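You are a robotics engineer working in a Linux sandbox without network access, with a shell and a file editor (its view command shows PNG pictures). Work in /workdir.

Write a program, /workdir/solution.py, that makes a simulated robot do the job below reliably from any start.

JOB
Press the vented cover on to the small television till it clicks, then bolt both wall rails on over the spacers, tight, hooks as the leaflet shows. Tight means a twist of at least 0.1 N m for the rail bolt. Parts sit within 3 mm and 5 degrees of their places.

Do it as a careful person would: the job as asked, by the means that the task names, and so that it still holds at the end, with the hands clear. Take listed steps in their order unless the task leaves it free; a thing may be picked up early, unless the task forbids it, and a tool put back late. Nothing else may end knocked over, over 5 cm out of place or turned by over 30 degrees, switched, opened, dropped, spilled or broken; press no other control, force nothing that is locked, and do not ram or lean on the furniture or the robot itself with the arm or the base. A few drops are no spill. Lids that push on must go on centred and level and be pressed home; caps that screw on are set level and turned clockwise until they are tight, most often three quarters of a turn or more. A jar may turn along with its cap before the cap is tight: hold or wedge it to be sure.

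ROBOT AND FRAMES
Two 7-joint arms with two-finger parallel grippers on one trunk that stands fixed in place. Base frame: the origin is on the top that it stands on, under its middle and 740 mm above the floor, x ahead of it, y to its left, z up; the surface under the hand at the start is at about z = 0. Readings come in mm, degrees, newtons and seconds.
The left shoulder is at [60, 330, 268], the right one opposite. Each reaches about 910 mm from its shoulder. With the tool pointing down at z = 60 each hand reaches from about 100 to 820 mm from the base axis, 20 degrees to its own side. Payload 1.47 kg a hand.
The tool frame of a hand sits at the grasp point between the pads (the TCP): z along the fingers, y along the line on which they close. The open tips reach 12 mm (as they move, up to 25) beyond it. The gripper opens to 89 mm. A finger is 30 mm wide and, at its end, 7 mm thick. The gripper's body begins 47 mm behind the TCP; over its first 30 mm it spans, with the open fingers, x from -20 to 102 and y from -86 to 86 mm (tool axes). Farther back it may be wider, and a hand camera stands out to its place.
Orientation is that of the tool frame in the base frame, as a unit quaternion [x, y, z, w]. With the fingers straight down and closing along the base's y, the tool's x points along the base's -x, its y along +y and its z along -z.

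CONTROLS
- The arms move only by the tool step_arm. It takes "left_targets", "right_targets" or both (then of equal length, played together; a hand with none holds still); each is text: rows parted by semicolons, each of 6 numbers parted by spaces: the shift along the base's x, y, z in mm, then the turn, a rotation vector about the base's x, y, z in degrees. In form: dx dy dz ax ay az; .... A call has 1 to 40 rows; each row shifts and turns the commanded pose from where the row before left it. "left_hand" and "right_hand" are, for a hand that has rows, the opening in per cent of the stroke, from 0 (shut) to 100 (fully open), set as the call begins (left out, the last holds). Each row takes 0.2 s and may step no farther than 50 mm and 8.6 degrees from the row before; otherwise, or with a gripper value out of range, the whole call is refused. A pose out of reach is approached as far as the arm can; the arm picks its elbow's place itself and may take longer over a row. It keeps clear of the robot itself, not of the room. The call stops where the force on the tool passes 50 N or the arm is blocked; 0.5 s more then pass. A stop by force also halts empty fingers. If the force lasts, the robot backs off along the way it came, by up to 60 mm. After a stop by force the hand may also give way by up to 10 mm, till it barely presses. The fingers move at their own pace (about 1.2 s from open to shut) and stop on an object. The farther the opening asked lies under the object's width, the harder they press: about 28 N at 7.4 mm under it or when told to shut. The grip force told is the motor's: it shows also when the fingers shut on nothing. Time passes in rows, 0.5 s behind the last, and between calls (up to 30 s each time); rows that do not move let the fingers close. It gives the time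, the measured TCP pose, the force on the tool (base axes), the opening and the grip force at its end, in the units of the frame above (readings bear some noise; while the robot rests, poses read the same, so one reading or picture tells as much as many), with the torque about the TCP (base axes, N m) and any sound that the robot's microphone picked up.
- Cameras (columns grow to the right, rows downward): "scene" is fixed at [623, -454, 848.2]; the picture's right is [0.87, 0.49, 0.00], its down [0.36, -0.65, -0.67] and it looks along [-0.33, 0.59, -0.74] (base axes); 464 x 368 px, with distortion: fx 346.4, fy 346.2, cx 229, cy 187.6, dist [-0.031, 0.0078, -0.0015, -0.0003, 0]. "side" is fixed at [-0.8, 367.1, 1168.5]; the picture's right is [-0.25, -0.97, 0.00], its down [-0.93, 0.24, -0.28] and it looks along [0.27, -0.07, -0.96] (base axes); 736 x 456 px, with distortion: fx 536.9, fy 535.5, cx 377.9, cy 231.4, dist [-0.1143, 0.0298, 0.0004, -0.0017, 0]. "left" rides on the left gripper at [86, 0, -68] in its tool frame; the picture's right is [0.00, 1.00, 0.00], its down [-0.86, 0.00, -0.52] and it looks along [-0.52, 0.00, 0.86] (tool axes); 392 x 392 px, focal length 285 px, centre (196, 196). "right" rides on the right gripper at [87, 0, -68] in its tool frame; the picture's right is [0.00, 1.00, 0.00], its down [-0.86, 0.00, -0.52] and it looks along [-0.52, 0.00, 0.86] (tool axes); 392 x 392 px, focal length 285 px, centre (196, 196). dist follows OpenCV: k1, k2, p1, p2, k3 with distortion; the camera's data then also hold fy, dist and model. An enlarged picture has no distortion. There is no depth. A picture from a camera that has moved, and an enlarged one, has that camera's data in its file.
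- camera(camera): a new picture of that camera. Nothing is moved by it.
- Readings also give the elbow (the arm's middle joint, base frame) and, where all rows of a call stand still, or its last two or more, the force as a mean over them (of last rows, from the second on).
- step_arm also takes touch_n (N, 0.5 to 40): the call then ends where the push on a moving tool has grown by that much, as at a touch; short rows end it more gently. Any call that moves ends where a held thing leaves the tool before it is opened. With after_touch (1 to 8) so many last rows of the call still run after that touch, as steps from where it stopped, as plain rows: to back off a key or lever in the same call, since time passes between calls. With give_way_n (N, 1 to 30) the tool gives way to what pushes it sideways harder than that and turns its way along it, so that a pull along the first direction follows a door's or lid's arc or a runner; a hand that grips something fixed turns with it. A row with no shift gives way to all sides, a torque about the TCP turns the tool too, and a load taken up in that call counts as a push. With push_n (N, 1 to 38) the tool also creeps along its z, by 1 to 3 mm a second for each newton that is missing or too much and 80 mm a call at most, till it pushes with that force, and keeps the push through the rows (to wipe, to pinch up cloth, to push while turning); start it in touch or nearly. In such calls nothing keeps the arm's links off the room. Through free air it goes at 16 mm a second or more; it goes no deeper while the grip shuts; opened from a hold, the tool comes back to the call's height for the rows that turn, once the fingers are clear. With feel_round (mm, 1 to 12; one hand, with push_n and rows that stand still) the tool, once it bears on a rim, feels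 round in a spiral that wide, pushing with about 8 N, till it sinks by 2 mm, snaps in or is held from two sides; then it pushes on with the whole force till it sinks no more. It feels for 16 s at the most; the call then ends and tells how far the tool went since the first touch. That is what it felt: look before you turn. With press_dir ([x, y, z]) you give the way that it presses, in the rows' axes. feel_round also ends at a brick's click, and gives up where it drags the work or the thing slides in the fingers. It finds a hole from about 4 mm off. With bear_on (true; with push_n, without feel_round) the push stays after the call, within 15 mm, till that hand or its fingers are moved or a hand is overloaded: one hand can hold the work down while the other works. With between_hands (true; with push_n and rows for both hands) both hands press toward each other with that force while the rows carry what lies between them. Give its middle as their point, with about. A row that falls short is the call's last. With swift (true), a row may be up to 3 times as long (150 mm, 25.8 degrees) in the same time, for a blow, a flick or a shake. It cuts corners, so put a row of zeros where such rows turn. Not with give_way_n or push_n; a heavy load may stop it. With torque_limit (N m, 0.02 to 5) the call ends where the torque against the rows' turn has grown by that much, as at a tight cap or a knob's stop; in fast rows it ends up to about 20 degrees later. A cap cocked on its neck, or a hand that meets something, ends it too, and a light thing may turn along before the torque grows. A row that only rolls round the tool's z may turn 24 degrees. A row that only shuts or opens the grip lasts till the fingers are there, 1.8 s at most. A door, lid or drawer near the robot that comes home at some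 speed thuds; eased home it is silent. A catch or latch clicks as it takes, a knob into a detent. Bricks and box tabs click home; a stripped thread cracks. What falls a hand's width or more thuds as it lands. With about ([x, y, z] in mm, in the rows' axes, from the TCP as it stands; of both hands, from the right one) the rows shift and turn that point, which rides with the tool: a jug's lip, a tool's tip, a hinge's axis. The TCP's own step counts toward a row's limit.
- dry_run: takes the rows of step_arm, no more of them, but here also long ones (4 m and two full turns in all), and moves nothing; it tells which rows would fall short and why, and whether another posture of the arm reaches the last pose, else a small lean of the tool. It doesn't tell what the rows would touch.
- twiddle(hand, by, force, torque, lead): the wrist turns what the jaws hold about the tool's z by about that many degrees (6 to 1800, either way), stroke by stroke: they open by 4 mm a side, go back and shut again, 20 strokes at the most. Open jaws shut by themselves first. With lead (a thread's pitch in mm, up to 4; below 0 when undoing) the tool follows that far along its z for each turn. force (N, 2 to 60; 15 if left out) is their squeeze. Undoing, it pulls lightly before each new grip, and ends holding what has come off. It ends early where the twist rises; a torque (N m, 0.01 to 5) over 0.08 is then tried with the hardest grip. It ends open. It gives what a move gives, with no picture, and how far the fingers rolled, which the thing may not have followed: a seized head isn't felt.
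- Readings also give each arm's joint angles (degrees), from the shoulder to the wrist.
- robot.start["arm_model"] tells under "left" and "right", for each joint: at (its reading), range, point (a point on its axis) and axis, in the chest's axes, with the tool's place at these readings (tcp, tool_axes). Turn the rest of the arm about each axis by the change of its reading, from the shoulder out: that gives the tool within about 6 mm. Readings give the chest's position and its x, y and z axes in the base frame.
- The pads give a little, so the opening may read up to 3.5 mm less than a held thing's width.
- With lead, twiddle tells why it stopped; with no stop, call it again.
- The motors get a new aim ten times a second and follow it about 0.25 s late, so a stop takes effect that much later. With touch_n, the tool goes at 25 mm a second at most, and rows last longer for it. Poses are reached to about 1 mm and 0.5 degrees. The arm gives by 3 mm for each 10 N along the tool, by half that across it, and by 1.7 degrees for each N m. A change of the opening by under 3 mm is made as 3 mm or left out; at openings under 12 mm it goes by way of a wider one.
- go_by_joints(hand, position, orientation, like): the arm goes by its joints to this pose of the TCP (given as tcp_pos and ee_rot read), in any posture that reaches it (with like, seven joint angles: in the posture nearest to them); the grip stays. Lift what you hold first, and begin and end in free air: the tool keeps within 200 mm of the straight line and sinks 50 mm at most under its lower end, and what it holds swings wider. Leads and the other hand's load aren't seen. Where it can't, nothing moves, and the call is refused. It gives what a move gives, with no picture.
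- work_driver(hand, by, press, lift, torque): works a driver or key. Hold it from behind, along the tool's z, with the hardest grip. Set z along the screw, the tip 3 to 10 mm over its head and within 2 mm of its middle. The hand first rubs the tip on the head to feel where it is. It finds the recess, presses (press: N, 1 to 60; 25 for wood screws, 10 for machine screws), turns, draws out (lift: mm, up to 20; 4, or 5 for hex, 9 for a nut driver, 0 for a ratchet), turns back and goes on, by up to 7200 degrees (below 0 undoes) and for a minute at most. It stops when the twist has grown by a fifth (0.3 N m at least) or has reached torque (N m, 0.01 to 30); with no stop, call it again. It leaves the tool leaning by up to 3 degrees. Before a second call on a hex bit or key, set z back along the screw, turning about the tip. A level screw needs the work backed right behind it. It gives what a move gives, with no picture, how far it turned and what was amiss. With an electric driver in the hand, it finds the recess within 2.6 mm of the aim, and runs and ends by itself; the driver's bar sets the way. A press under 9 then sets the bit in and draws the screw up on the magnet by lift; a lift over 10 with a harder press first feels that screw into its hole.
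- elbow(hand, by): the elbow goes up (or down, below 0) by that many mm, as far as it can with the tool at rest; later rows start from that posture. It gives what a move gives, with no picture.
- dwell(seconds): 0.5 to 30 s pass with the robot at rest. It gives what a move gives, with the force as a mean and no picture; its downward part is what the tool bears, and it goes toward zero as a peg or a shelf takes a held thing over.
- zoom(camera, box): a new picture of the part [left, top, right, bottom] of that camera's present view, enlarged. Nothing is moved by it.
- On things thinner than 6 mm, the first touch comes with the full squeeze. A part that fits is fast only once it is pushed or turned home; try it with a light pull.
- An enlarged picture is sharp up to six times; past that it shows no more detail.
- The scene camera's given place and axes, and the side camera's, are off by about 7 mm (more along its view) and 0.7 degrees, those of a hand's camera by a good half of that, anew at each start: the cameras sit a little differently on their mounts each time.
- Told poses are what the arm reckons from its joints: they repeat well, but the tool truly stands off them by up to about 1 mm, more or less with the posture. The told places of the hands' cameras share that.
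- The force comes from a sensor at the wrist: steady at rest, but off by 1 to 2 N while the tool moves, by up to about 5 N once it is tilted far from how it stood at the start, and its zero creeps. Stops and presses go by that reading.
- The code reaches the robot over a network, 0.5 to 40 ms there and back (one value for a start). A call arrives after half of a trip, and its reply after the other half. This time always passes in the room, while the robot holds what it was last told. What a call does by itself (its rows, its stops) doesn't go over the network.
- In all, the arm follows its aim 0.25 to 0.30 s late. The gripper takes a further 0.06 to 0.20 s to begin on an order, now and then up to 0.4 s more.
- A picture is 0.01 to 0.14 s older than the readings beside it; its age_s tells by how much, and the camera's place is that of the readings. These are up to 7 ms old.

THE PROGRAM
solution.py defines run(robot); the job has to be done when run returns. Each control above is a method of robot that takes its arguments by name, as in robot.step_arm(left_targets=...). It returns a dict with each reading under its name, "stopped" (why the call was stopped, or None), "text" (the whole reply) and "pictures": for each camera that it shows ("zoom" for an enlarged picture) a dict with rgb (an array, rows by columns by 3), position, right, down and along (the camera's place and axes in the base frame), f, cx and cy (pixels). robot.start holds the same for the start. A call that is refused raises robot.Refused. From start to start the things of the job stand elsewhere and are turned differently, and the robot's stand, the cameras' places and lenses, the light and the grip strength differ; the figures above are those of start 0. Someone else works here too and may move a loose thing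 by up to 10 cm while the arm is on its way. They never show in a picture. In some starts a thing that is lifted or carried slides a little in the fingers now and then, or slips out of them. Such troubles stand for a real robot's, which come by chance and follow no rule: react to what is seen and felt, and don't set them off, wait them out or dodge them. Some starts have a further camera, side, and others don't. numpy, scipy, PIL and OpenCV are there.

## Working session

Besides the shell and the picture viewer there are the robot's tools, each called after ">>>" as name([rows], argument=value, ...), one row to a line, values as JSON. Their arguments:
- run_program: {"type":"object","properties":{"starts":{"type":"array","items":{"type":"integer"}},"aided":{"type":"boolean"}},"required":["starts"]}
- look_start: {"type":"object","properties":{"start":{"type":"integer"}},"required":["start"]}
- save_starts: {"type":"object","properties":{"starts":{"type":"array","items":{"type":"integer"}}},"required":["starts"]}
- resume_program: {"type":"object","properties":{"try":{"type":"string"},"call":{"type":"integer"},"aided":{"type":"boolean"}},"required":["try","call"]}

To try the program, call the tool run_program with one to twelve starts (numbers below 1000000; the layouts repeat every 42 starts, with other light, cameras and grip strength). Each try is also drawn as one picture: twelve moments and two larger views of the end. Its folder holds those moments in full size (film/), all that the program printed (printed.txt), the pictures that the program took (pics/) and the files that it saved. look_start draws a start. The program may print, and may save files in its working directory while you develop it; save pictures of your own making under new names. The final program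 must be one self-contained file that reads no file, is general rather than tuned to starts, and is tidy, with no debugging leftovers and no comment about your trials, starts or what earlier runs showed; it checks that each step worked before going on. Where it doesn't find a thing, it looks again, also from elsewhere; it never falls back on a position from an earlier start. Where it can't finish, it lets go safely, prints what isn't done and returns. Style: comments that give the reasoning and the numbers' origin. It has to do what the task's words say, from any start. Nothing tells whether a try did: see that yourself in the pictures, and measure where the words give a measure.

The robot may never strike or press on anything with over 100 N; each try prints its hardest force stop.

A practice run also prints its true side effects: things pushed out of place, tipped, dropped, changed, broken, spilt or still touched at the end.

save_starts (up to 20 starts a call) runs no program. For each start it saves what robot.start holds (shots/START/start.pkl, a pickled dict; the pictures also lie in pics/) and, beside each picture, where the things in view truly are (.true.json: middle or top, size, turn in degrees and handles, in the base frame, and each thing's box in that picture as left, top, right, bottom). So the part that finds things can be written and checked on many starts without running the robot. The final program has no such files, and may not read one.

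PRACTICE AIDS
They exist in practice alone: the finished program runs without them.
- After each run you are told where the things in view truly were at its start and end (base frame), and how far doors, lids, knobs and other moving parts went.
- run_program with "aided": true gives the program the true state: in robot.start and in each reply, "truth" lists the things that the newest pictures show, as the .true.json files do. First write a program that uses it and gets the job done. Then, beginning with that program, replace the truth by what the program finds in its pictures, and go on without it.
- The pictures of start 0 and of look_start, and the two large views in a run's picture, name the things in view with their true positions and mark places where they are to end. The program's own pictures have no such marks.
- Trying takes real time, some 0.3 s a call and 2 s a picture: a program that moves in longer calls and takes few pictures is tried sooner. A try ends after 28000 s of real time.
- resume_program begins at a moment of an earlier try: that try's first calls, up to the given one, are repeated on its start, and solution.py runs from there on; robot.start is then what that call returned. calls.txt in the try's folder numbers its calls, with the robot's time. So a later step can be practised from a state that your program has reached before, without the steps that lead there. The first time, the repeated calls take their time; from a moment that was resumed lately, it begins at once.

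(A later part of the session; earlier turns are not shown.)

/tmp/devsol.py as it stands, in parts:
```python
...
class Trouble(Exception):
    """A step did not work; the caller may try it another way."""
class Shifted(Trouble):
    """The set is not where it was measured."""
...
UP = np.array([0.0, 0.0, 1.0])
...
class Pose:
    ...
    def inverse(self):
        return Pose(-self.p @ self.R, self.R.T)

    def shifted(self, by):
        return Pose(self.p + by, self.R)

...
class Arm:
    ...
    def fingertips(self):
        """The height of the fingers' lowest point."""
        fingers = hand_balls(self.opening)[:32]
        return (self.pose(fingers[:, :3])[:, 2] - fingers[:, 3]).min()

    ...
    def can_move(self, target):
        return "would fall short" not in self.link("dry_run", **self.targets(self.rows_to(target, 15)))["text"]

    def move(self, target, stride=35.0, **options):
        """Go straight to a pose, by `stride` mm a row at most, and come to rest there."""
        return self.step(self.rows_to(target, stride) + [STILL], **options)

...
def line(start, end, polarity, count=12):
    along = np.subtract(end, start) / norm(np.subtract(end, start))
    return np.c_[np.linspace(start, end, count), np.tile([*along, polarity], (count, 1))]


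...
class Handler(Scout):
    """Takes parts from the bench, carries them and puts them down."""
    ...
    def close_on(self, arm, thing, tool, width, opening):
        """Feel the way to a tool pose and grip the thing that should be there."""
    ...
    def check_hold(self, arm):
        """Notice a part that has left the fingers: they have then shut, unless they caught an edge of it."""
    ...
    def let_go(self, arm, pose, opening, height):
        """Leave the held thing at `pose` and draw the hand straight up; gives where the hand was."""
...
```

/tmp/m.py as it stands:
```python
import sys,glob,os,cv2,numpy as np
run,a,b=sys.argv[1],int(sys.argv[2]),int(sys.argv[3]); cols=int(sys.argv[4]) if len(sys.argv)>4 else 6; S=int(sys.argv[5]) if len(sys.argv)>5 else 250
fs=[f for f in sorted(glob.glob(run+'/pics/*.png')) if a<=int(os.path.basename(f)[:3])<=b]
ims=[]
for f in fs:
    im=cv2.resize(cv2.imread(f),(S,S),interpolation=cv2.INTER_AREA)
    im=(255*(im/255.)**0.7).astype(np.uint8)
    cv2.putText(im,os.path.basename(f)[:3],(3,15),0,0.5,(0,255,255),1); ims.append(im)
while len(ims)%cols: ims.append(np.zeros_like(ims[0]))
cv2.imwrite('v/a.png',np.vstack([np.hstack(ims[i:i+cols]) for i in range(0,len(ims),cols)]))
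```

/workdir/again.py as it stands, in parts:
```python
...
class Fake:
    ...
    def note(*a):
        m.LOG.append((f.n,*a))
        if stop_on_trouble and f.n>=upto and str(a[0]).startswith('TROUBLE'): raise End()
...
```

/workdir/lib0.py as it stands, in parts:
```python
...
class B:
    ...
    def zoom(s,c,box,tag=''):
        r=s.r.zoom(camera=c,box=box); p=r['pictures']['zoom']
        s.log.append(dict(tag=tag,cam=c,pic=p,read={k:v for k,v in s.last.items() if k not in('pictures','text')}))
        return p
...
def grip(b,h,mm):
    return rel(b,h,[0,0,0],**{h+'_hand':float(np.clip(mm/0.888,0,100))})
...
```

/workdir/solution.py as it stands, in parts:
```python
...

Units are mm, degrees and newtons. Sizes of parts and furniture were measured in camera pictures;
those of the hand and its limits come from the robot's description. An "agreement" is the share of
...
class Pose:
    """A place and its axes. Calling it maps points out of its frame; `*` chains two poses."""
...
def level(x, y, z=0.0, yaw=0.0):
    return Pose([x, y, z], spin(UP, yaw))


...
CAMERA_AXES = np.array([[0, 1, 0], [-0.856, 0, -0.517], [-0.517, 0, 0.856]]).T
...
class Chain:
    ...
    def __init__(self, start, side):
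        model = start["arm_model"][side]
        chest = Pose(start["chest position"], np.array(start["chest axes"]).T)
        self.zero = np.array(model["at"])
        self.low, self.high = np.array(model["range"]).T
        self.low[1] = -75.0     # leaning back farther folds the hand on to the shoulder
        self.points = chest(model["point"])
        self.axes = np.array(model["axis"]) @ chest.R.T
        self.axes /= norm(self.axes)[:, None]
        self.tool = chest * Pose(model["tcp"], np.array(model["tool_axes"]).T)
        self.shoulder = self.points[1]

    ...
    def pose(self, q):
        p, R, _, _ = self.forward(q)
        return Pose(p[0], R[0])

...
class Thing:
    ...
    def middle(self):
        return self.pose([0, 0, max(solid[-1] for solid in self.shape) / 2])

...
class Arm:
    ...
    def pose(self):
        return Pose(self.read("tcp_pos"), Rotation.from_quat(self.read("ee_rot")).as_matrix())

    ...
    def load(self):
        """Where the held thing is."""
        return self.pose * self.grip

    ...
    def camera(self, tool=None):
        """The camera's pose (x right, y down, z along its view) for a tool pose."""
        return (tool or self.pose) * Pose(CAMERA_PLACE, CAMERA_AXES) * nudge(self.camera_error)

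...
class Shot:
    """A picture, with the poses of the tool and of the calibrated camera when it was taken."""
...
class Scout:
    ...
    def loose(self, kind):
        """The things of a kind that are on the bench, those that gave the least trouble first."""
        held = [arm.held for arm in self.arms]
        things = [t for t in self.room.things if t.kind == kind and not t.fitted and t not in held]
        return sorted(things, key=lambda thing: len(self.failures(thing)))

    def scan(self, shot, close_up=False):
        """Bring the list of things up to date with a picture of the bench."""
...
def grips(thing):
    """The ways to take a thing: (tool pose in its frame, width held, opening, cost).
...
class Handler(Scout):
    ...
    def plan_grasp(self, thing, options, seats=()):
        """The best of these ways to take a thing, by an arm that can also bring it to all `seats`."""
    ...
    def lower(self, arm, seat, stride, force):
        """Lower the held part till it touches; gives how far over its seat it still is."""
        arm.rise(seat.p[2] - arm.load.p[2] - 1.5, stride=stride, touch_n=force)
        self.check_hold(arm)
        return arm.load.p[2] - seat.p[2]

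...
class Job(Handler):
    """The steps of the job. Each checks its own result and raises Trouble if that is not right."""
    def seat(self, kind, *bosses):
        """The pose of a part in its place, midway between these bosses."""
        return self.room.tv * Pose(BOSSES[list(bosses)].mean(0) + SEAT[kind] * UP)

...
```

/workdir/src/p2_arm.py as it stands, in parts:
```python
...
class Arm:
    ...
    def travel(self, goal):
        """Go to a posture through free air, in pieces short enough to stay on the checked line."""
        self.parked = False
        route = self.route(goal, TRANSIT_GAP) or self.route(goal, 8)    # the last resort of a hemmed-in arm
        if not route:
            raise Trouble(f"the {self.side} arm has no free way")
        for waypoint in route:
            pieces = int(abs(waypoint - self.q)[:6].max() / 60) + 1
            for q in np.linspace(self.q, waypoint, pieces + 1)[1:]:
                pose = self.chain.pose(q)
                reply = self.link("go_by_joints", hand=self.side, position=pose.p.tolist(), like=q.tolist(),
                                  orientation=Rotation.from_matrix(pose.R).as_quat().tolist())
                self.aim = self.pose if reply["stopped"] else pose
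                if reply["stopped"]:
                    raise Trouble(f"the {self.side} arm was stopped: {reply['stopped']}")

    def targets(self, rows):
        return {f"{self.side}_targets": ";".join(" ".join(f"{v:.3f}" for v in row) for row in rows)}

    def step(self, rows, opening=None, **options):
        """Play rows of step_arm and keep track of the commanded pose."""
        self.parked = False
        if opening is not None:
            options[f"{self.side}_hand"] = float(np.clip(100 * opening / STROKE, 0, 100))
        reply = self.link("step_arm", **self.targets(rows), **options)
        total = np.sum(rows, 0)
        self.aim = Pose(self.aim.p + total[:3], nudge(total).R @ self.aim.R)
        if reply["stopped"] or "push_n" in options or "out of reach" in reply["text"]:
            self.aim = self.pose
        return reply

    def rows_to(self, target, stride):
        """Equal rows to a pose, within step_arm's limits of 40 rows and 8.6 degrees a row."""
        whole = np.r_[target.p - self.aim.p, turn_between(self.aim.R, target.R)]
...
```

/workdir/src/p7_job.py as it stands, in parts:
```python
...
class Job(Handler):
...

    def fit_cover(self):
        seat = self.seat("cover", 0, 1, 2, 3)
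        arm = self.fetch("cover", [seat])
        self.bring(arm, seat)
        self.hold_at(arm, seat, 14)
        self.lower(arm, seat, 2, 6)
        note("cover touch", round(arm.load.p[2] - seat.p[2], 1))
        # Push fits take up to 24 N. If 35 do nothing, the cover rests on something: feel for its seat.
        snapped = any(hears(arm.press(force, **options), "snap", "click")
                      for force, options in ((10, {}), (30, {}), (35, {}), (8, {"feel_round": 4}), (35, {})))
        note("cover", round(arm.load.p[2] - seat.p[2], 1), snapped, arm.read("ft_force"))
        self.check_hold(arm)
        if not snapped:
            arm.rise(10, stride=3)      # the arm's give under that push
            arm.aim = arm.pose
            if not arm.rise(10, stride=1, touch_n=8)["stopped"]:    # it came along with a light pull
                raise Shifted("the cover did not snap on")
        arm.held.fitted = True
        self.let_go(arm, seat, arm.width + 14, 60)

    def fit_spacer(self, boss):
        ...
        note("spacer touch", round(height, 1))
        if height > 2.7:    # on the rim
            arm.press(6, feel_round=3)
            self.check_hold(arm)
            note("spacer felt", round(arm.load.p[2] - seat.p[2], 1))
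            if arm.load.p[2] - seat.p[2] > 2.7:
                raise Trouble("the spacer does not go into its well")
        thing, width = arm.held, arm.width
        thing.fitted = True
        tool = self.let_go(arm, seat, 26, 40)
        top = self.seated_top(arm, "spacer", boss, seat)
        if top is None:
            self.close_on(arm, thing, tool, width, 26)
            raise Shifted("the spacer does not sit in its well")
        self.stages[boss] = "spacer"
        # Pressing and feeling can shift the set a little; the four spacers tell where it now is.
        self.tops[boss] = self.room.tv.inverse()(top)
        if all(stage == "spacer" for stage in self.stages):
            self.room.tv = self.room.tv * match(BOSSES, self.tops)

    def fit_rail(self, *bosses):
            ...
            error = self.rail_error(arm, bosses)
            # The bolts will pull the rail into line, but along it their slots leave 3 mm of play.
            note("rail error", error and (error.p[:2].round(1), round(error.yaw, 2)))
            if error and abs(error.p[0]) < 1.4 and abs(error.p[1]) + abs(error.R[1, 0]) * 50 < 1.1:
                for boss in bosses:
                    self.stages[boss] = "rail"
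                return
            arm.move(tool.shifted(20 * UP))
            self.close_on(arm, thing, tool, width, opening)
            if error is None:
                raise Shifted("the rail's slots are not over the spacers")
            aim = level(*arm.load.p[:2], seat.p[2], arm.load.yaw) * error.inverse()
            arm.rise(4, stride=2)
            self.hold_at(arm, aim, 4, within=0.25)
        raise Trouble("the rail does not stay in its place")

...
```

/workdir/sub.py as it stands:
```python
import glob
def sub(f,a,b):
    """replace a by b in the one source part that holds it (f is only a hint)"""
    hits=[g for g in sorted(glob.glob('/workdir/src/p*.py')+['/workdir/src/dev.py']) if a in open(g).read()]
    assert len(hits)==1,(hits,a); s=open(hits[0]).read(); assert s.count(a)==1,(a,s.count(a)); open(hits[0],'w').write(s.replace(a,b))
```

View /workdir/v/a.png

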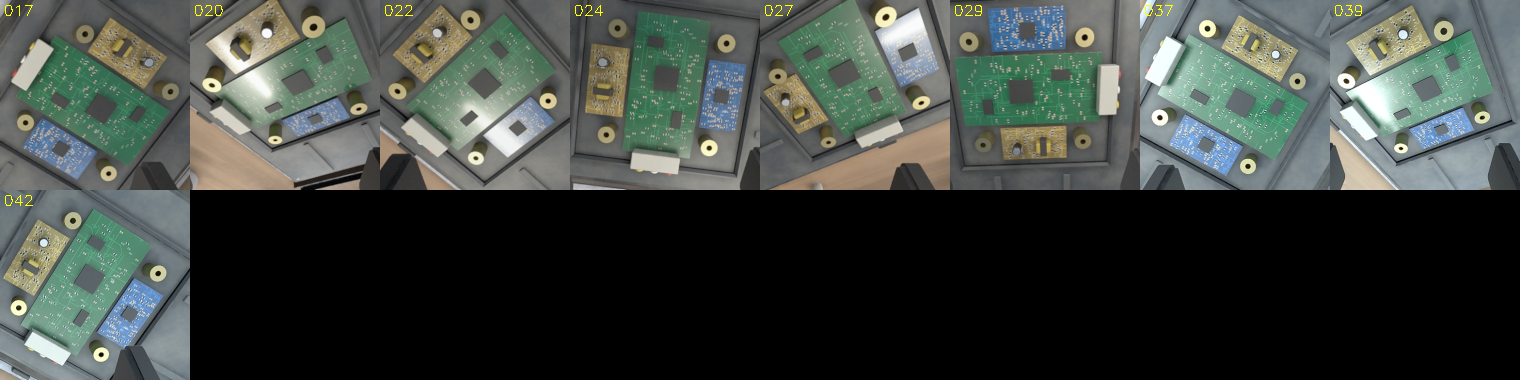

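```bash
cd /workdir && cat > rescan.py <<'E'
"""rescan.py RUN side 'camera_error' 'tv' first_pic... : scan a final-build run's panoramas again"""
import sys, json, pickle, cv2, numpy as np
import solution as S
run, side = sys.argv[1], sys.argv[2]
err, tv = np.array(eval(sys.argv[3])), eval(sys.argv[4])
start = pickle.load(open(sys.argv[5], 'rb'))[0]
class R:
    Refused = Exception
R.start = start
job = S.Job(R); job.room.tv = S.level(*tv)
arm = [a for a in job.arms if a.side == side][0]; arm.camera_error = err
def shot(n):
    d = json.load(open(f'{run}/pics/{n:03d}_zoom.json')); rgb = cv2.imread(f'{run}/pics/{n:03d}_zoom.png')[..., ::-1]
    u, _, vt = np.linalg.svd(np.array([d["right"], d["down"], d["along"]]).T @ S.CAMERA_AXES.T); Rm = u @ vt
    told = (np.array(start['pictures'][side]['position']) - start[f'{side}_tcp_pos']) @ S.Rotation.from_quat(start[f'{side}_ee_rot']).as_matrix()
    tool = S.Pose(np.array(d['position']) - Rm @ told, Rm)
    return S.Shot(rgb.astype(np.float32), d['f'], np.array([d['cx'], d['cy']]) - .5, tool, arm.camera(tool), 88.8)
ims = []
for n in map(int, sys.argv[6:]):
    shots = [shot(n + i) for i in range(4)]
    a, b, c, d = (s.rgb for s in shots)
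    upper = np.hstack([a, b * a[:, -2:].sum() / b[:, :2].sum()]); lower = np.hstack([c, d * c[:, -2:].sum() / d[:, :2].sum()])
    p = S.replace(shots[0], rgb=np.vstack([upper, lower * upper[-2:].sum() / lower[:2].sum()]))
    job.scan(p); ims.append(p.rgb[..., ::-1].clip(0, 255).astype(np.uint8))
    print(n, [(t.kind, t.middle().round().tolist(), round(t.pose.tilt)) + ((np.round(t.shape[0][2:4]).tolist(),) if t.kind == 'other' else ()) for t in job.room.things])
cv2.imwrite('v/a.png', cv2.resize(np.hstack(ims), None, fx=.5, fy=.5, interpolation=cv2.INTER_AREA))
job.room.surveyed = True
for t in job.loose('rail'):
    g = job.plan_grasp(t, list(S.grips(t)), [job.seat('rail', 0, 1)])
    print(t.pose.p.round(), g and g.arm.side)
E
python3 rescan.py runs/045_start328 left "[3.958,-6.335,-0.319,-0.328,0.38,-0.305]" "[348.82,110.03,0,0.19]" runs/046_start328/rec.pkl 57 64 71 78; ls runs/045_start328/pics/*.png | sed 's/.*\///;s/_zoom.png//' | tr '\n' ' '
```

```text
57 [('cover', [212.0, 465.0, 20.0], 0), ('other', [495.0, 491.0, 16.0], 0, [19.0, 101.0]), ('spacer', [390.0, 639.0, 7.0], 0), ('spacer', [560.0, 365.0, 7.0], 0), ('spacer', [442.0, 474.0, 7.0], 0), ('spacer', [163.0, 233.0, 8.0], 90)]
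64 [('cover', [212.0, 465.0, 20.0], 0), ('other', [495.0, 491.0, 16.0], 0, [19.0, 101.0]), ('spacer', [390.0, 639.0, 7.0], 0), ('spacer', [560.0, 365.0, 7.0], 0), ('spacer', [442.0, 474.0, 7.0], 0), ('spacer', [163.0, 233.0, 8.0], 90), ('rail', [293.0, -179.0, 13.0], 0), ('rail', [392.0, -416.0, 13.0], 0), ('bolt block', [307.0, -313.0, 9.0], 0), ('bolt', [225.0, -357.0, 13.0], 0), ('bolt', [160.0, -238.0, 13.0], 0), ('bolt', [111.0, -232.0, 13.0], 0), ('bolt', [149.0, -199.0, 13.0], 0)]
71 [('cover', [211.0, 465.0, 20.0], 0), ('other', [495.0, 491.0, 16.0], 0, [19.0, 101.0]), ('spacer', [390.0, 638.0, 7.0], 0), ('spacer', [559.0, 365.0, 7.0], 0), ('spacer', [441.0, 474.0, 7.0], 0), ('spacer', [161.0, 231.0, 7.0], 0), ('rail', [293.0, -179.0, 13.0], 0), ('rail', [392.0, -416.0, 13.0], 0), ('bolt block', [307.0, -313.0, 9.0], 0), ('bolt', [225.0, -357.0, 13.0], 0), ('bolt', [160.0, -238.0, 13.0], 0), ('bolt', [111.0, -232.0, 13.0], 0), ('bolt', [149.0, -199.0, 13.0], 0)]
78 [('cover', [211.0, 465.0, 20.0], 0), ('other', [495.0, 491.0, 16.0], 0, [19.0, 101.0]), ('spacer', [390.0, 638.0, 7.0], 0), ('spacer', [559.0, 365.0, 7.0], 0), ('spacer', [441.0, 474.0, 7.0], 0), ('spacer', [161.0, 231.0, 7.0], 0), ('rail', [293.0, -178.0, 13.0], 0), ('rail', [393.0, -416.0, 13.0], 0), ('bolt block', [307.0, -314.0, 9.0], 0), ('bolt', [225.0, -358.0, 13.0], 0), ('bolt', [160.0, -238.0, 13.0], 0), ('bolt', [111.0, -232.0, 13.0], 0), ('bolt', [148.0, -199.0, 13.0], 0), ('driver', [545.0, -207.0, 116.0], 0), ('tool block', [545.0, -207.0, 35.0], 0)]
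[ 293. -178.    0.] right
[ 393. -416.    0.] right
000_left.png 000_right.png 000_scene.png 000_side.png 006 007 013 015 017 020 022 024 027 029 037 039 042 044 046 049 051 053 057 058 059 060 064 065 066 067 071 072 073 074 078 079 080 081 085 086 090 100 104 115 116 120 123 129 130 131 132 135 136 139 148 150 153 154 163 167 168 171 176 178 180 181 191 194 195 198 202 204 206 209 219 222 223 226 230 233 235 236 244 247 248 251 259 262 264 271 272 283 284 285 286 289 290 291 292 294 295 296 297 299 300 301 302 305 306 307 308 310 311 312 313 315 316 317 318 
```

View /workdir/v/a.png

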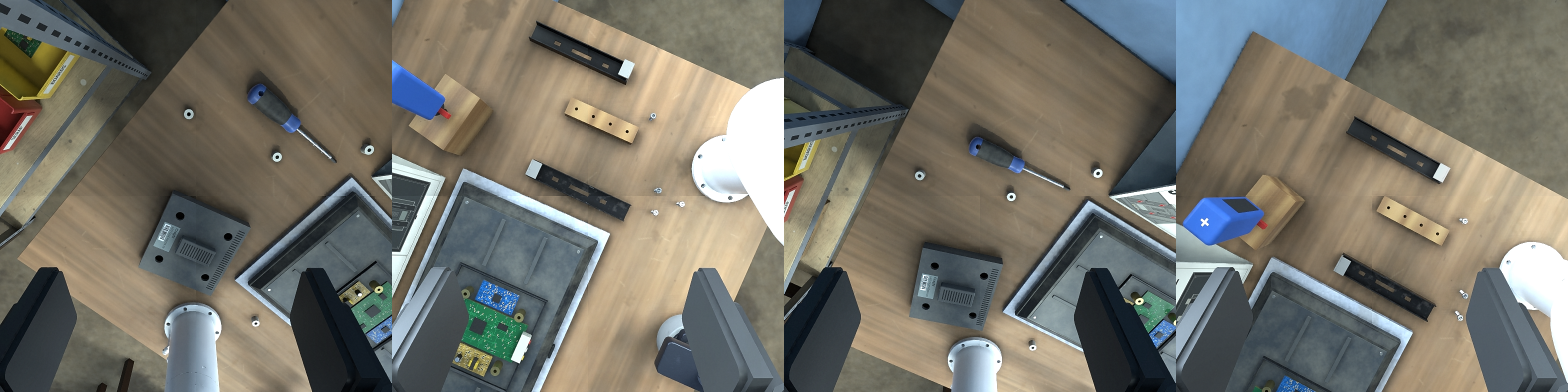

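```bash
cd /workdir && python3 rescan.py runs/045_start328 left "[3.958,-6.335,-0.319,-0.328,0.38,-0.305]" "[348.82,110.03,0,0.19]" runs/046_start328/rec.pkl 57 64 71 78 283 289 294 299 | tail -6;  python3 /tmp/m.py runs/045_start328 222 292 7 220; sed -n 195,230p runs/045_start328/calls.txt | tr '\n' ';'
```

```text
283 [('cover', [211.0, 465.0, 20.0], 0), ('other', [495.0, 491.0, 16.0], 0, [19.0, 101.0]), ('spacer', [390.0, 638.0, 7.0], 0), ('spacer', [559.0, 365.0, 7.0], 0), ('spacer', [441.0, 474.0, 7.0], 0), ('spacer', [161.0, 231.0, 7.0], 0), ('rail', [293.0, -178.0, 13.0], 0), ('rail', [394.0, -419.0, 13.0], 0), ('bolt block', [307.0, -314.0, 9.0], 0), ('bolt', [225.0, -358.0, 13.0], 0), ('bolt', [160.0, -238.0, 13.0], 0), ('bolt', [111.0, -232.0, 13.0], 0), ('bolt', [148.0, -199.0, 13.0], 0), ('driver', [545.0, -207.0, 116.0], 0), ('tool block', [545.0, -207.0, 35.0], 0)]
289 [('cover', [211.0, 465.0, 20.0], 0), ('other', [495.0, 491.0, 16.0], 0, [19.0, 101.0]), ('spacer', [390.0, 638.0, 7.0], 0), ('spacer', [559.0, 365.0, 7.0], 0), ('spacer', [441.0, 474.0, 7.0], 0), ('spacer', [161.0, 231.0, 7.0], 0), ('rail', [293.0, -178.0, 13.0], 0), ('rail', [395.0, -418.0, 13.0], 0), ('bolt block', [307.0, -314.0, 9.0], 0), ('bolt', [225.0, -358.0, 13.0], 0), ('bolt', [160.0, -238.0, 13.0], 0), ('bolt', [111.0, -232.0, 13.0], 0), ('bolt', [148.0, -199.0, 13.0], 0), ('driver', [545.0, -207.0, 116.0], 0), ('tool block', [545.0, -207.0, 35.0], 0)]
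294 [('cover', [211.0, 465.0, 20.0], 0), ('other', [495.0, 491.0, 16.0], 0, [19.0, 101.0]), ('spacer', [390.0, 638.0, 7.0], 0), ('spacer', [559.0, 365.0, 7.0], 0), ('spacer', [441.0, 474.0, 7.0], 0), ('spacer', [161.0, 231.0, 7.0], 0), ('rail', [293.0, -178.0, 13.0], 0), ('rail', [395.0, -419.0, 13.0], 0), ('bolt block', [307.0, -314.0, 9.0], 0), ('bolt', [225.0, -358.0, 13.0], 0), ('bolt', [160.0, -238.0, 13.0], 0), ('bolt', [111.0, -232.0, 13.0], 0), ('bolt', [148.0, -199.0, 13.0], 0), ('driver', [545.0, -207.0, 116.0], 0), ('tool block', [545.0, -207.0, 35.0], 0)]
299 [('cover', [211.0, 465.0, 20.0], 0), ('other', [495.0, 491.0, 16.0], 0, [19.0, 101.0]), ('spacer', [390.0, 638.0, 7.0], 0), ('spacer', [559.0, 365.0, 7.0], 0), ('spacer', [441.0, 474.0, 7.0], 0), ('spacer', [161.0, 231.0, 7.0], 0), ('rail', [293.0, -178.0, 13.0], 0), ('rail', [395.0, -419.0, 13.0], 0), ('bolt block', [307.0, -314.0, 9.0], 0), ('bolt', [225.0, -358.0, 13.0], 0), ('bolt', [160.0, -238.0, 13.0], 0), ('bolt', [111.0, -232.0, 13.0], 0), ('bolt', [148.0, -199.0, 13.0], 0), ('driver', [545.0, -207.0, 116.0], 0), ('tool block', [545.0, -207.0, 35.0], 0)]
[ 293. -178.    0.] right
[ 395. -419.    0.] right
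195 228.1 s step_arm;196 228.1 s zoom;197 229.0 s step_arm;198 231.0 s step_arm;199 232.1 s step_arm;200 232.1 s zoom;201 233.5 s step_arm;202 233.5 s zoom;203 235.6 s go_by_joints;204 235.6 s zoom;205 235.7 s zoom;206 236.8 s step_arm;207 237.8 s step_arm;208 238.7 s step_arm;209 239.7 s step_arm;210 243.0 s step_arm;211 243.9 s step_arm;212 245.3 s step_arm;213 245.3 s zoom;214 247.3 s go_by_joints;215 247.3 s zoom;216 248.0 s zoom;217 248.0 s dry_run;218 249.4 s step_arm;219 249.4 s zoom;220 250.3 s step_arm;221 251.3 s step_arm;222 252.2 s step_arm;223 253.2 s step_arm;224 255.5 s step_arm;225 256.7 s step_arm;226 258.4 s step_arm;227 258.4 s zoom;228 260.4 s go_by_joints;229 260.4 s zoom;230 261.5 s step_arm;
```

View /workdir/v/a.png

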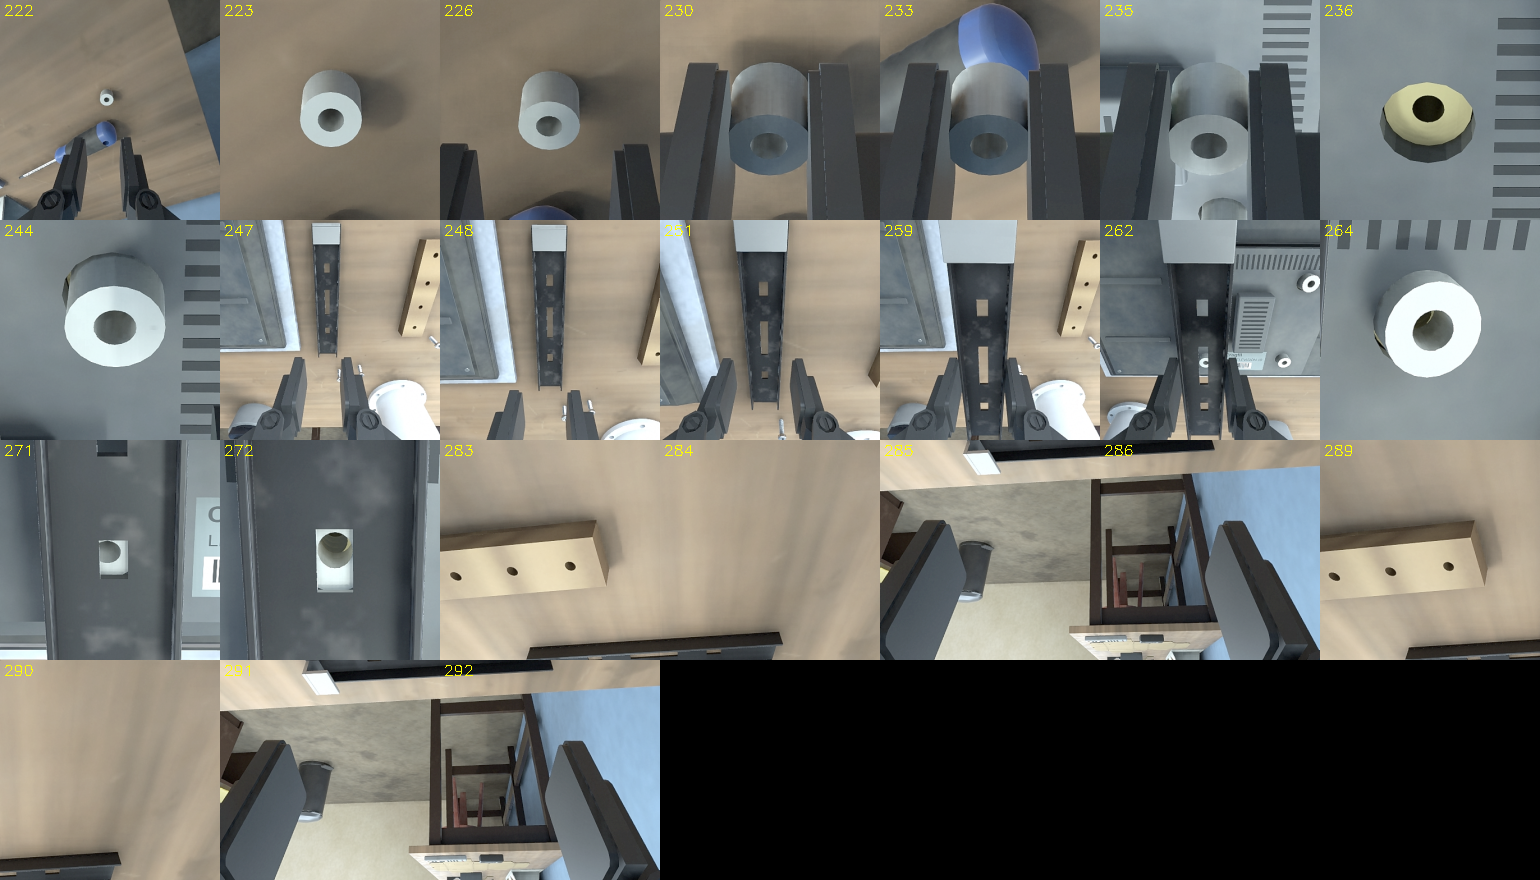

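```bash
cd /workdir && cat > solution.py <<'E'
def run(robot):
    print(robot.start["text"][:1500])
    robot.zoom(camera="left", box=[0, 0, 392, 392])
    robot.zoom(camera="scene", box=[230, 90, 380, 240])
E
grep -n "def find_slot" -A32 src/p3_vis.py
```

```text
219:def find_slot(shot, start):
220-    """The middles of a rail's slot and of the faint bore of the spacer under it, or None."""
221-    rim = pierced(oblong(0, 6, 3.5, 2, 1, 0.6), start.inverse()(shot.camera.p), 2)
222-    slot, slot_agrees = fit(shot, rim, start, [6, 4, 0, 0, 0, 0], 0.6)
223-    # The slot is hardly wider than the bore, of which only the two ends are sure to show.
224-    ends = np.r_[circle(3.2, 0, -1, 14, (-50, 57)), circle(3.2, 0, -1, 14, (130, 237))]
225-    bore, bore_agrees = fit(shot, ends, slot, [3.6, 1.6, 0, 0, 0, 0], 0.4)
226-    note("  slot", round(slot_agrees, 2), round(bore_agrees, 2), ((slot.p - bore.p) @ start.R)[:2].round(1))
227-    return (slot.p, bore.p) if slot_agrees > 0.55 and bore_agrees > 0.4 else None
228-
229-
230-def find_square(maps, places, yaws):
231-    """The best four scores, one from each map, that lie as the bosses do; gives their frame and mean."""
232-    cell = norm(places[1, 0] - places[0, 0])
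233-    ahead = bearing(places[1, 0] - places[0, 0])
234-    maps = [ndimage.maximum_filter(np.clip(scores, 0, 0.6), 3) + 0.05 * scores for scores in maps]
235-    best = (-np.inf, None)
236-    for yaw in yaws:
237-        offsets = np.round(BOSSES @ spin(UP, yaw).T / cell).astype(int)[:, :2]
238-        total = sum(ndimage.shift(scores, -offset, order=0) for scores, offset in zip(maps, offsets)) / 4
239-        at = np.unravel_index(total.argmax(), total.shape)
240-        if total[at] > best[0]:
241-            best = (total[at], level(*places[at], ahead + yaw))
242-    return best[1], best[0]
243-
244-
245-def find_board(shot):
246-    """The middle of the green circuit board in the set's open bay, or None."""
247-    view, places = shot.plan(level(350, 0, 45), 420, 3)
248-    red, green, blue = np.moveaxis(np.nan_to_num(view), -1, 0)
249-    share = ndimage.uniform_filter(((green > 1.2 * red + 3) & (green > blue)).astype(float), 27)
250-    if share.max() < 0.25:      # it is 62 by 125 mm and fills over half of this 81 mm window
251-        return None
```

>>> resume_program(try="045_start328", call=242)

```text
start 328: the program ran to its end; ended at 274 s after 2 calls; force stops 0; side effects: none; picture: runs/047_start328/film.png
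truly, at the start (base frame, mm): rail spacer middle [391.0, 642.0, 7.0], turned 163.0 degrees; rail spacer middle [560.0, 369.0, 7.0], turned -94.0 degrees; rail spacer middle [443.0, 478.0, 7.0], turned 47.0 degrees; rail spacer middle [165.0, 240.0, 7.0], turned -138.0 degrees; short wall rail middle [296.0, -180.0, 13.0], turned -91.0 degrees; short wall rail middle [396.0, -417.0, 13.0], turned 89.0 degrees; vented cover middle [213.0, 469.0, 19.0], turned -163.0 degrees; rail bolt middle [115.0, -233.0, 13.0], turned -72.0 degrees; rail bolt middle [228.0, -359.0, 13.0], turned -162.0 degrees; rail bolt middle [152.0, -200.0, 13.0], turned 11.0 degrees; rail bolt middle [163.0, -239.0, 13.0], turned -54.0 degrees; electric cross screwdriver middle [549.0, -208.0, 159.0], turned -101.0 degrees; way bar (green end pushed in: it drives in; red: o middle [544.0, -207.0, 108.0], slid to 5.0 (shut -5.0, open 5.0); leaflet middle [631.0, 110.0, 133.0], turned -90.0 degrees; small television middle [357.0, 110.0, 33.0], turned -90.0 degrees; cross screwdriver middle [499.0, 491.0, 15.0], turned -84.0 degrees
truly, at the end (base frame, mm): rail spacer middle [401.0, 159.0, 62.0], turned 106.0 degrees; rail spacer middle [301.0, 60.0, 62.0], turned -122.0 degrees; rail spacer middle [401.0, 59.0, 62.0], turned -13.0 degrees; rail spacer middle [300.0, 161.0, 62.0], turned -138.0 degrees; short wall rail middle [349.0, 159.0, 82.0], turned -90.0 degrees; short wall rail middle [396.0, -417.0, 13.0], turned 89.0 degrees; vented cover middle [350.0, 110.0, 56.0], turned -90.0 degrees; rail bolt middle [115.0, -233.0, 13.0], turned -72.0 degrees; rail bolt middle [228.0, -359.0, 13.0], turned -162.0 degrees; rail bolt middle [152.0, -200.0, 13.0], turned 11.0 degrees; rail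 bolt middle [163.0, -239.0, 13.0], turned -54.0 degrees; small television middle [357.0, 110.0, 33.0], turned -90.0 degrees; leaflet middle [631.0, 110.0, 133.0], turned -90.0 degrees; cross screwdriver middle [499.0, 491.0, 15.0], turned -84.0 degrees; way bar (green end pushed in: it drives in; red: o middle [544.0, -207.0, 108.0], slid to 5.0 (shut -5.0, open 5.0); electric cross screwdriver middle [549.0, -208.0, 159.0], turned -101.0 degrees
truly, parts that move: way bar (green end pushed in: it drives in; red: o slides from -5 (shut) to 5 (open) mm: 5 at the start, 5 to 5 on the way, 5 at the end; electric cross screwdriver shaft turns from 0 (shut) to 360 (open) degrees: 0 at the start, 0 to 0 on the way, 0 at the end
time: 273.6
left_tcp_pos: [349.3, 159.2, 108.0]
left_ee_rot: [1.0, 0.0, 0.0, 0.0]
left_ft_force: [0.0, -1.0, 0.1]
left_mean force: [-0.06, -0.95, -0.05]
left_wrist_torque: [0.17, 0.0, 0.0]
left_opening: 0.0
left_finger_force: 16.8
left_joint angles: [28.4, -14.4, 2.2, 153.8, 0.8, 40.5, 29.9]
left_elbow: [40.0, 339.3, 565.0]
right_tcp_pos: [124.4, -570.5, 450.1]
right_ee_rot: [0.792, -0.61, 0.0, 0.002]
right_ft_force: [0.2, 0.1, -0.1]
right_mean force: [0.28, 0.09, -0.16]
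right_wrist_torque: [-0.02, 0.02, -0.02]
right_opening: 88.8
right_finger_force: 0.1
right_joint angles: [-73.9, -37.7, -0.5, 112.5, -0.5, 105.1, 0.8]
right_elbow: [20.9, -198.0, 531.8]
left joints allow a turn about the tool's z of: [250.0, -150.0]
chest position: [-0.0, 0.1, 268.0]
chest axes: [[1.0, 0.0, 0.0], [0.0, 1.0, 0.0], [0.0, 0.0, 1.0]]
```

>>> resume_program(try="045_start328", call=235)

```text
start 328: the program ran to its end; ended at 266 s after 2 calls; force stops 0; side effects: wt rail0 is still touched; picture: runs/048_start328/film.png
truly, at the start (base frame, mm): rail spacer middle [391.0, 642.0, 7.0], turned 163.0 degrees; rail spacer middle [560.0, 369.0, 7.0], turned -94.0 degrees; rail spacer middle [443.0, 478.0, 7.0], turned 47.0 degrees; rail spacer middle [165.0, 240.0, 7.0], turned -138.0 degrees; short wall rail middle [296.0, -180.0, 13.0], turned -91.0 degrees; short wall rail middle [396.0, -417.0, 13.0], turned 89.0 degrees; vented cover middle [213.0, 469.0, 19.0], turned -163.0 degrees; rail bolt middle [115.0, -233.0, 13.0], turned -72.0 degrees; rail bolt middle [228.0, -359.0, 13.0], turned -162.0 degrees; rail bolt middle [152.0, -200.0, 13.0], turned 11.0 degrees; rail bolt middle [163.0, -239.0, 13.0], turned -54.0 degrees; electric cross screwdriver middle [549.0, -208.0, 159.0], turned -101.0 degrees; way bar (green end pushed in: it drives in; red: o middle [544.0, -207.0, 108.0], slid to 5.0 (shut -5.0, open 5.0); leaflet middle [631.0, 110.0, 133.0], turned -90.0 degrees; small television middle [357.0, 110.0, 33.0], turned -90.0 degrees; cross screwdriver middle [499.0, 491.0, 15.0], turned -84.0 degrees
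truly, at the end (base frame, mm): rail spacer middle [401.0, 159.0, 62.0], turned 105.0 degrees; rail spacer middle [301.0, 60.0, 62.0], turned -122.0 degrees; rail spacer middle [401.0, 59.0, 62.0], turned -13.0 degrees; rail spacer middle [300.0, 160.0, 62.0], turned -138.0 degrees; short wall rail middle [350.0, 159.0, 86.0], turned -90.0 degrees; short wall rail middle [396.0, -417.0, 13.0], turned 89.0 degrees; vented cover middle [350.0, 110.0, 56.0], turned -90.0 degrees; rail bolt middle [115.0, -233.0, 13.0], turned -72.0 degrees; rail bolt middle [228.0, -359.0, 13.0], turned -162.0 degrees; rail bolt middle [152.0, -200.0, 13.0], turned 11.0 degrees; rail bolt middle [163.0, -239.0, 13.0], turned -54.0 degrees; small television middle [357.0, 110.0, 33.0], turned -90.0 degrees; leaflet middle [631.0, 110.0, 133.0], turned -90.0 degrees; cross screwdriver middle [499.0, 491.0, 15.0], turned -84.0 degrees; way bar (green end pushed in: it drives in; red: o middle [544.0, -207.0, 108.0], slid to 5.0 (shut -5.0, open 5.0); electric cross screwdriver middle [549.0, -208.0, 159.0], turned -101.0 degrees
truly, parts that move: way bar (green end pushed in: it drives in; red: o slides from -5 (shut) to 5 (open) mm: 5 at the start, 5 to 5 on the way, 5 at the end; electric cross screwdriver shaft turns from 0 (shut) to 360 (open) degrees: 0 at the start, 0 to 0 on the way, 0 at the end
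time: 266.4
left_tcp_pos: [349.2, 159.0, 107.9]
left_ee_rot: [1.0, 0.0, 0.0, 0.0]
left_ft_force: [-0.1, -0.8, -1.5]
left_wrist_torque: [0.12, -0.02, 0.0]
left_opening: 34.0
left_finger_force: 27.9
left_joint angles: [29.4, -14.3, 1.3, 153.9, 0.5, 40.5, 30.3]
left_elbow: [40.9, 340.0, 565.0]
right_tcp_pos: [124.3, -570.2, 450.0]
right_ee_rot: [0.792, -0.61, 0.0, 0.002]
right_ft_force: [0.3, 0.2, -0.1]
right_wrist_torque: [-0.03, 0.03, -0.01]
right_opening: 88.8
right_finger_force: 0.0
right_joint angles: [-73.9, -37.7, -0.5, 112.5, -0.5, 105.1, 0.8]
right_elbow: [20.8, -198.1, 532.0]
left joints allow a turn about the tool's z of: [250.0, -150.0]
chest position: [-0.0, 0.1, 268.0]
chest axes: [[1.0, 0.0, 0.0], [0.0, 1.0, 0.0], [0.0, 0.0, 1.0]]
stopped in row 6 (left hand): the force on the tool changed by as much as was asked; the commanded pose now lies on the row's line, as far along as the tool got
```

```bash
cd /workdir; cat > /tmp/x_probe.py <<'E'

def run(robot):
    job = Job(robot); arm = job.arms[0]
    print(arm.q, arm.pose.p, arm.opening)
    def tryq(q, name):
        pose = arm.chain.pose(q)
        try:
            r = job.link("go_by_joints", hand="right", position=pose.p.tolist(), like=list(map(float, q)), orientation=Rotation.from_matrix(pose.R).as_quat().tolist())
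            arm.aim = arm.pose
            print(name, 'ok', arm.pose.p.round(), arm.q); return True
        except Trouble as t:
            print(name, t, pose.p.round()); return False
    goal = np.array([41.3, 4.2, 25.9, 117.2, 16.5, 88.3, 6.9])
    for i in range(8):
        if tryq(goal, 'goal'): break
        q = arm.q + (goal - arm.q) * 0.15
        if not tryq(q, 'part'):
            r = arm.move(arm.chain.pose(q)); print('rows', r['stopped'], arm.pose.p.round(), arm.q, q.round(1))
E
./build.sh /tmp/x_probe.py 2>&1 | tail -1; cat build.sh
```

```text
2229 solution.py
#!/bin/bash
# build.sh [extra files]: concatenates the parts into solution.py
cd /workdir/src; cat p0_head.py p1_geom.py p2_arm.py p3_vis.py p4_bench.py p5_scout.py p6_handle.py p7_job.py "$@" > ../solution.py; cd ..; python3 -c "import solution" && wc -l solution.py
```

>>> resume_program(try="046_start328", call=367)

```text
start 328: the program ran to its end; ended at 394 s after 5 calls; force stops 0; side effects: wt bolt0 is still touched; picture: runs/049_start328/film.png
truly, at the start (base frame, mm): rail spacer middle [391.0, 642.0, 7.0], turned 163.0 degrees; rail spacer middle [560.0, 369.0, 7.0], turned -94.0 degrees; rail spacer middle [443.0, 478.0, 7.0], turned 47.0 degrees; rail spacer middle [165.0, 240.0, 7.0], turned -138.0 degrees; short wall rail middle [296.0, -180.0, 13.0], turned -91.0 degrees; short wall rail middle [396.0, -417.0, 13.0], turned 89.0 degrees; vented cover middle [213.0, 469.0, 19.0], turned -163.0 degrees; rail bolt middle [115.0, -233.0, 13.0], turned -72.0 degrees; rail bolt middle [228.0, -359.0, 13.0], turned -162.0 degrees; rail bolt middle [152.0, -200.0, 13.0], turned 11.0 degrees; rail bolt middle [163.0, -239.0, 13.0], turned -54.0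 degrees; electric cross screwdriver middle [549.0, -208.0, 159.0], turned -101.0 degrees; way bar (green end pushed in: it drives in; red: o middle [544.0, -207.0, 108.0], slid to 5.0 (shut -5.0, open 5.0); leaflet middle [631.0, 110.0, 133.0], turned -90.0 degrees; small television middle [357.0, 110.0, 33.0], turned -90.0 degrees; cross screwdriver middle [499.0, 491.0, 15.0], turned -84.0 degrees
truly, at the end (base frame, mm): rail spacer middle [301.0, 59.0, 62.0], turned 58.0 degrees; rail spacer middle [401.0, 59.0, 62.0], turned -48.0 degrees; rail spacer middle [300.0, 159.0, 62.0], turned -10.0 degrees; rail spacer middle [400.0, 160.0, 62.0], turned -127.0 degrees; short wall rail middle [351.0, 60.0, 82.0], turned -90.0 degrees; short wall rail middle [350.0, 160.0, 82.0], turned -90.0 degrees; vented cover middle [350.0, 110.0, 56.0], turned -90.0 degrees; rail bolt middle [111.0, 5.0, 188.0], turned 92.0 degrees; rail bolt middle [300.0, 60.0, 67.0], turned -14.0 degrees; rail bolt middle [152.0, -200.0, 13.0], turned 11.0 degrees; rail bolt middle [400.0, 60.0, 67.0], turned -103.0 degrees; small television middle [358.0, 110.0, 33.0], turned -90.0 degrees; coin middle [170.0, 892.0, 209.0], turned -90.0 degrees; coin middle [120.0, 902.0, 209.0], turned -90.0 degrees
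truly, parts that move: way bar (green end pushed in: it drives in; red: o slides from -5 (shut) to 5 (open) mm: 5 at the start, 5 to 5 on the way, 5 at the end; electric cross screwdriver shaft turns from 0 (shut) to 360 (open) degrees: 0 at the start, 0 to 0 on the way, 0 at the end
[ 38.  -24.8  53.4 156.7   5.2  77.1 154.1] [  99.2 -176.2  108.5] 10.5
goal go_by_joints was refused: it found no way there; nothing moved [133.  26. 206.]
part ok [  85. -141.  122.] [ 38.1 -20.4  49.7 150.6   6.9  78.8 132.1]
goal go_by_joints was refused: it found no way there; nothing moved [133.  26. 206.]
part ok [  79. -111.  135.] [ 39.7 -16.5  45.  145.6   8.1  80.1 113.8]
goal ok [133.  27. 205.] [ 39.3   4.2  27.9 117.2  16.4  88.1   7.1]
```

```bash
cd /workdir && rm -rf src_bak_1230 && cp -r src src_bak_1230 && cat > /tmp/e.py <<'E'
from sub import sub
sub('', '''            for q in np.linspace(self.q, waypoint, pieces + 1)[1:]:
                pose = self.chain.pose(q)
                reply = self.link("go_by_joints", hand=self.side, position=pose.p.tolist(), like=q.tolist(),
                                  orientation=Rotation.from_matrix(pose.R).as_quat().tolist())
                self.aim = self.pose if reply["stopped"] else pose
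                if reply["stopped"]:
                    raise Trouble(f"the {self.side} arm was stopped: {reply['stopped']}")
''', '''            for q in np.linspace(self.q, waypoint, pieces + 1)[1:]:
                self.swing(q)

    def swing(self, q, halvings=3):
        """Go to a posture along the straight line in joint space.

        Close to its own body the robot may refuse a way that it will go in shorter pieces, or
        else by rows, which over an eighth of the way hardly leave that line.
        """
        pose = self.chain.pose(q)
        try:
            reply = self.link("go_by_joints", hand=self.side, position=pose.p.tolist(), like=q.tolist(),
                              orientation=Rotation.from_matrix(pose.R).as_quat().tolist())
            self.aim = self.pose if reply["stopped"] else pose
        except Trouble:
            note("refused", halvings, self.q, q.round(1))
            if halvings:
                self.swing((self.q + q) / 2, halvings - 1)
                return self.swing(q, halvings - 1)
            if not self.can_move(pose):
                raise
            reply = self.move(pose)
        if reply["stopped"]:
            raise Trouble(f"the {self.side} arm was stopped: {reply['stopped']}")
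''')
sub('', '''    def fit_cover(self):
''', '''    def take_back(self, arm, thing, tool, width, opening):
        """Grip a part again that does not sit right; where that fails it counts as fallen on the set."""
        try:
            self.close_on(arm, thing, tool, width, opening)
        except Trouble:
            thing.fitted, thing.on_set = False, True
            raise

    def fit_cover(self):
''')
sub('', '''            self.close_on(arm, thing, tool, width, 26)
''', '''            self.take_back(arm, thing, tool, width, 26)
''')
sub('', '''            thing.fitted = True
            tool = self.let_go(arm, seat, opening, 90)
''', '''            thing.fitted = True
            # If it has slid down in the fingers, a new grip has to be lower, 4 mm over the spacers.
            slide = max(0, arm.fingertips() - seat.p[2] - 4)
            tool = self.let_go(arm, seat, opening, 90).shifted(-slide * UP)
''')
sub('', '''            self.close_on(arm, thing, tool, width, opening)
            if error is None:
                raise Shifted("the rail's slots are not over the spacers")
            aim = level(*arm.load.p[:2], seat.p[2], arm.load.yaw) * error.inverse()
''', '''            self.take_back(arm, thing, tool, width, opening)
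            arm.grip = arm.pose.inverse() * level(*arm.load.p[:2], seat.p[2], arm.load.yaw)
            if error is None:
                raise Shifted("the rail's slots are not over the spacers")
            aim = arm.load * error.inverse()
''')
E
PYTHONPATH=/workdir python3 /tmp/e.py; cat again.py; cat src/x_late.py; cat final.py
```

```text
"""replays a recorded run through the Job offline: job=again(dir, upto_call[, module])"""
import importlib.util,sys,numpy as np,cv2
from rec import load
class End(BaseException): pass
class Refused(Exception): pass
class Fake:
    Refused=Refused
    def __init__(s,d,upto): s.start,s.log=load(d); s.n=0; s.upto=upto
    def __getattr__(s,name):
        def call(**kw):
            if s.n>=min(s.upto,len(s.log)): raise End()
            n,k,r=s.log[s.n]; s.n+=1
            if n!=name: print('DIVERGED at',s.n,n,name); raise End()
            if isinstance(r,str): raise Refused(r)
            r=dict(r); r['pictures']={c:dict(p,rgb=cv2.imdecode(p['rgb'],1)) for c,p in r.get('pictures',{}).items()}
            return r
        return call
def module(path):
    spec=importlib.util.spec_from_file_location('sol',path); m=importlib.util.module_from_spec(spec); sys.modules['sol']=m; spec.loader.exec_module(m); return m
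def again(d,upto,own=True,stop_on_trouble=False):
    m=module(d+'/solution.py' if own else 'solution.py'); m.peek=lambda a:None
    f=Fake(d,upto); job=m.Job(f)
    def note(*a):
        m.LOG.append((f.n,*a))
        if stop_on_trouble and f.n>=upto and str(a[0]).startswith('TROUBLE'): raise End()
    m.note=note
    try: job.run()
    except End: pass
    return m,job
# ===== development only: let a part go for a moment right over its seat, to practise the recovery
import random
_persist, _lower = Job.persist, Handler.lower
def persist(self, step, *a):
    name = step.__name__
    self.drop = name == 'fit_cover' or name == 'fit_rail' or name in ('fit_spacer', 'fit_bolt') and a[0] in (1, 2)
    return _persist(self, step, *a)
def lower(self, arm, seat, stride, force):
    if self.drop and arm.held and seat.p[2] > 30:
        self.drop = False
        arm.rise(-random.uniform(0, 4))
        note('DROP', arm.held.kind, round(arm.load.p[2] - seat.p[2], 1))
        arm.step([STILL], arm.width + 4)
        arm.rise(seat.p[2] - arm.load.p[2] - 1.5, stride=stride, touch_n=force, opening=0)
        note('after', arm.opening, round(arm.load.p[2] - seat.p[2], 1))
        self.check_hold(arm)
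        return arm.load.p[2] - seat.p[2]
    return _lower(self, arm, seat, stride, force)
Job.persist, Handler.lower = persist, lower
"""builds the final solution.py: src without the note()/peek() lines, then a few lint checks"""
import ast,re,glob,collections
text=''.join(open(f).read() for f in sorted(glob.glob('src/p[0-7]_*.py')))
lines=[l for l in text.split('\n') if not re.match(r'\s*(note|peek)\(',l)]
text=re.sub(r'\n{4,}','\n\n\n','\n'.join(lines)).rstrip()+'\n'
open('solution.py','w').write(text); tree=ast.parse(text)
for i,l in enumerate(text.split('\n'),1):
    if len(l)>120: print('long',i,len(l))
    if l!=l.rstrip(): print('trailing',i)
for f in ast.walk(tree):
    if isinstance(f,ast.FunctionDef):
        load={n.id for n in ast.walk(f) if isinstance(n,ast.Name) and isinstance(n.ctx,ast.Load)}
        for n in ast.walk(f):
            name=n.id if isinstance(n,ast.Name) and isinstance(n.ctx,ast.Store) else n.arg if isinstance(n,ast.arg) else None
            if name and name not in load and name not in('_','self'): print('unused',f.name,name,n.lineno)
words=collections.Counter(re.findall(r'\w+',text))
for n in ast.walk(tree):
    names=[n.name] if isinstance(n,(ast.FunctionDef,ast.ClassDef)) else [a.asname or a.name for a in n.names] if isinstance(n,(ast.Import,ast.ImportFrom)) else [t.id for t in n.targets if isinstance(t,ast.Name) and t.id.isupper()] if isinstance(n,ast.Assign) else []
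    for x in names:
        if words[x]<2 and not x.startswith('__'): print('never used',x)
print(re.findall(r'(?i).*\b(?:note|peek|truth|trial|debug|todo)\b.*',text), len(text.split('\n')),'lines')
```

```bash
cd /workdir && cat > src/x_back.py <<'E'


# ===== development only: force the re-grips after a part was let go, and make some of them miss
_seated, _back, _err, _close, _mg = Job.seated_top, Job.take_back, Job.rail_error, Handler.close_on, Handler.measure_grip
ONCE = set()
def once(key):
    new = key not in ONCE; ONCE.add(key); return new
def seated_top(self, arm, kind, boss, seat):
    return None if kind == 'spacer' and boss == 1 and once('sp') else _seated(self, arm, kind, boss, seat)
def rail_error(self, arm, bosses):
    e = _err(self, arm, bosses)
    return e * level(1.6, 0) if e and once(bosses) else e
def take_back(self, arm, thing, tool, width, opening):
    miss = thing.kind == 'spacer' and once('miss sp') or thing.kind == 'rail' and self.stages[2] == 'rail' and once('miss rail')
    note('TAKE BACK', thing.kind, miss)
    return _back(self, arm, thing, tool.shifted(16 * UP * miss), width, opening)
def measure_grip(self, arm, lifted=True):
    if arm.held and arm.held.kind == 'rail' and self.stages[2] != 'rail' and (2, 3) not in ONCE:
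        if once('hide'): arm.grip = arm.grip.shifted(np.array([0, 0, -6.5]) * 0 + 6.5 * arm.grip.R[:, 2])
        return self.check_hold(arm)
    return _mg(self, arm, lifted)
def close_on(self, arm, thing, tool, width, opening):
    if thing.kind == 'rail' and once('high'): tool = tool.shifted(6.5 * UP)
    return _close(self, arm, thing, tool, width, opening)
Job.seated_top, Job.take_back, Job.rail_error, Handler.close_on, Handler.measure_grip = seated_top, take_back, rail_error, close_on, measure_grip
E
./build.sh dev.py x_back.py
```

```text
2312 solution.py
```

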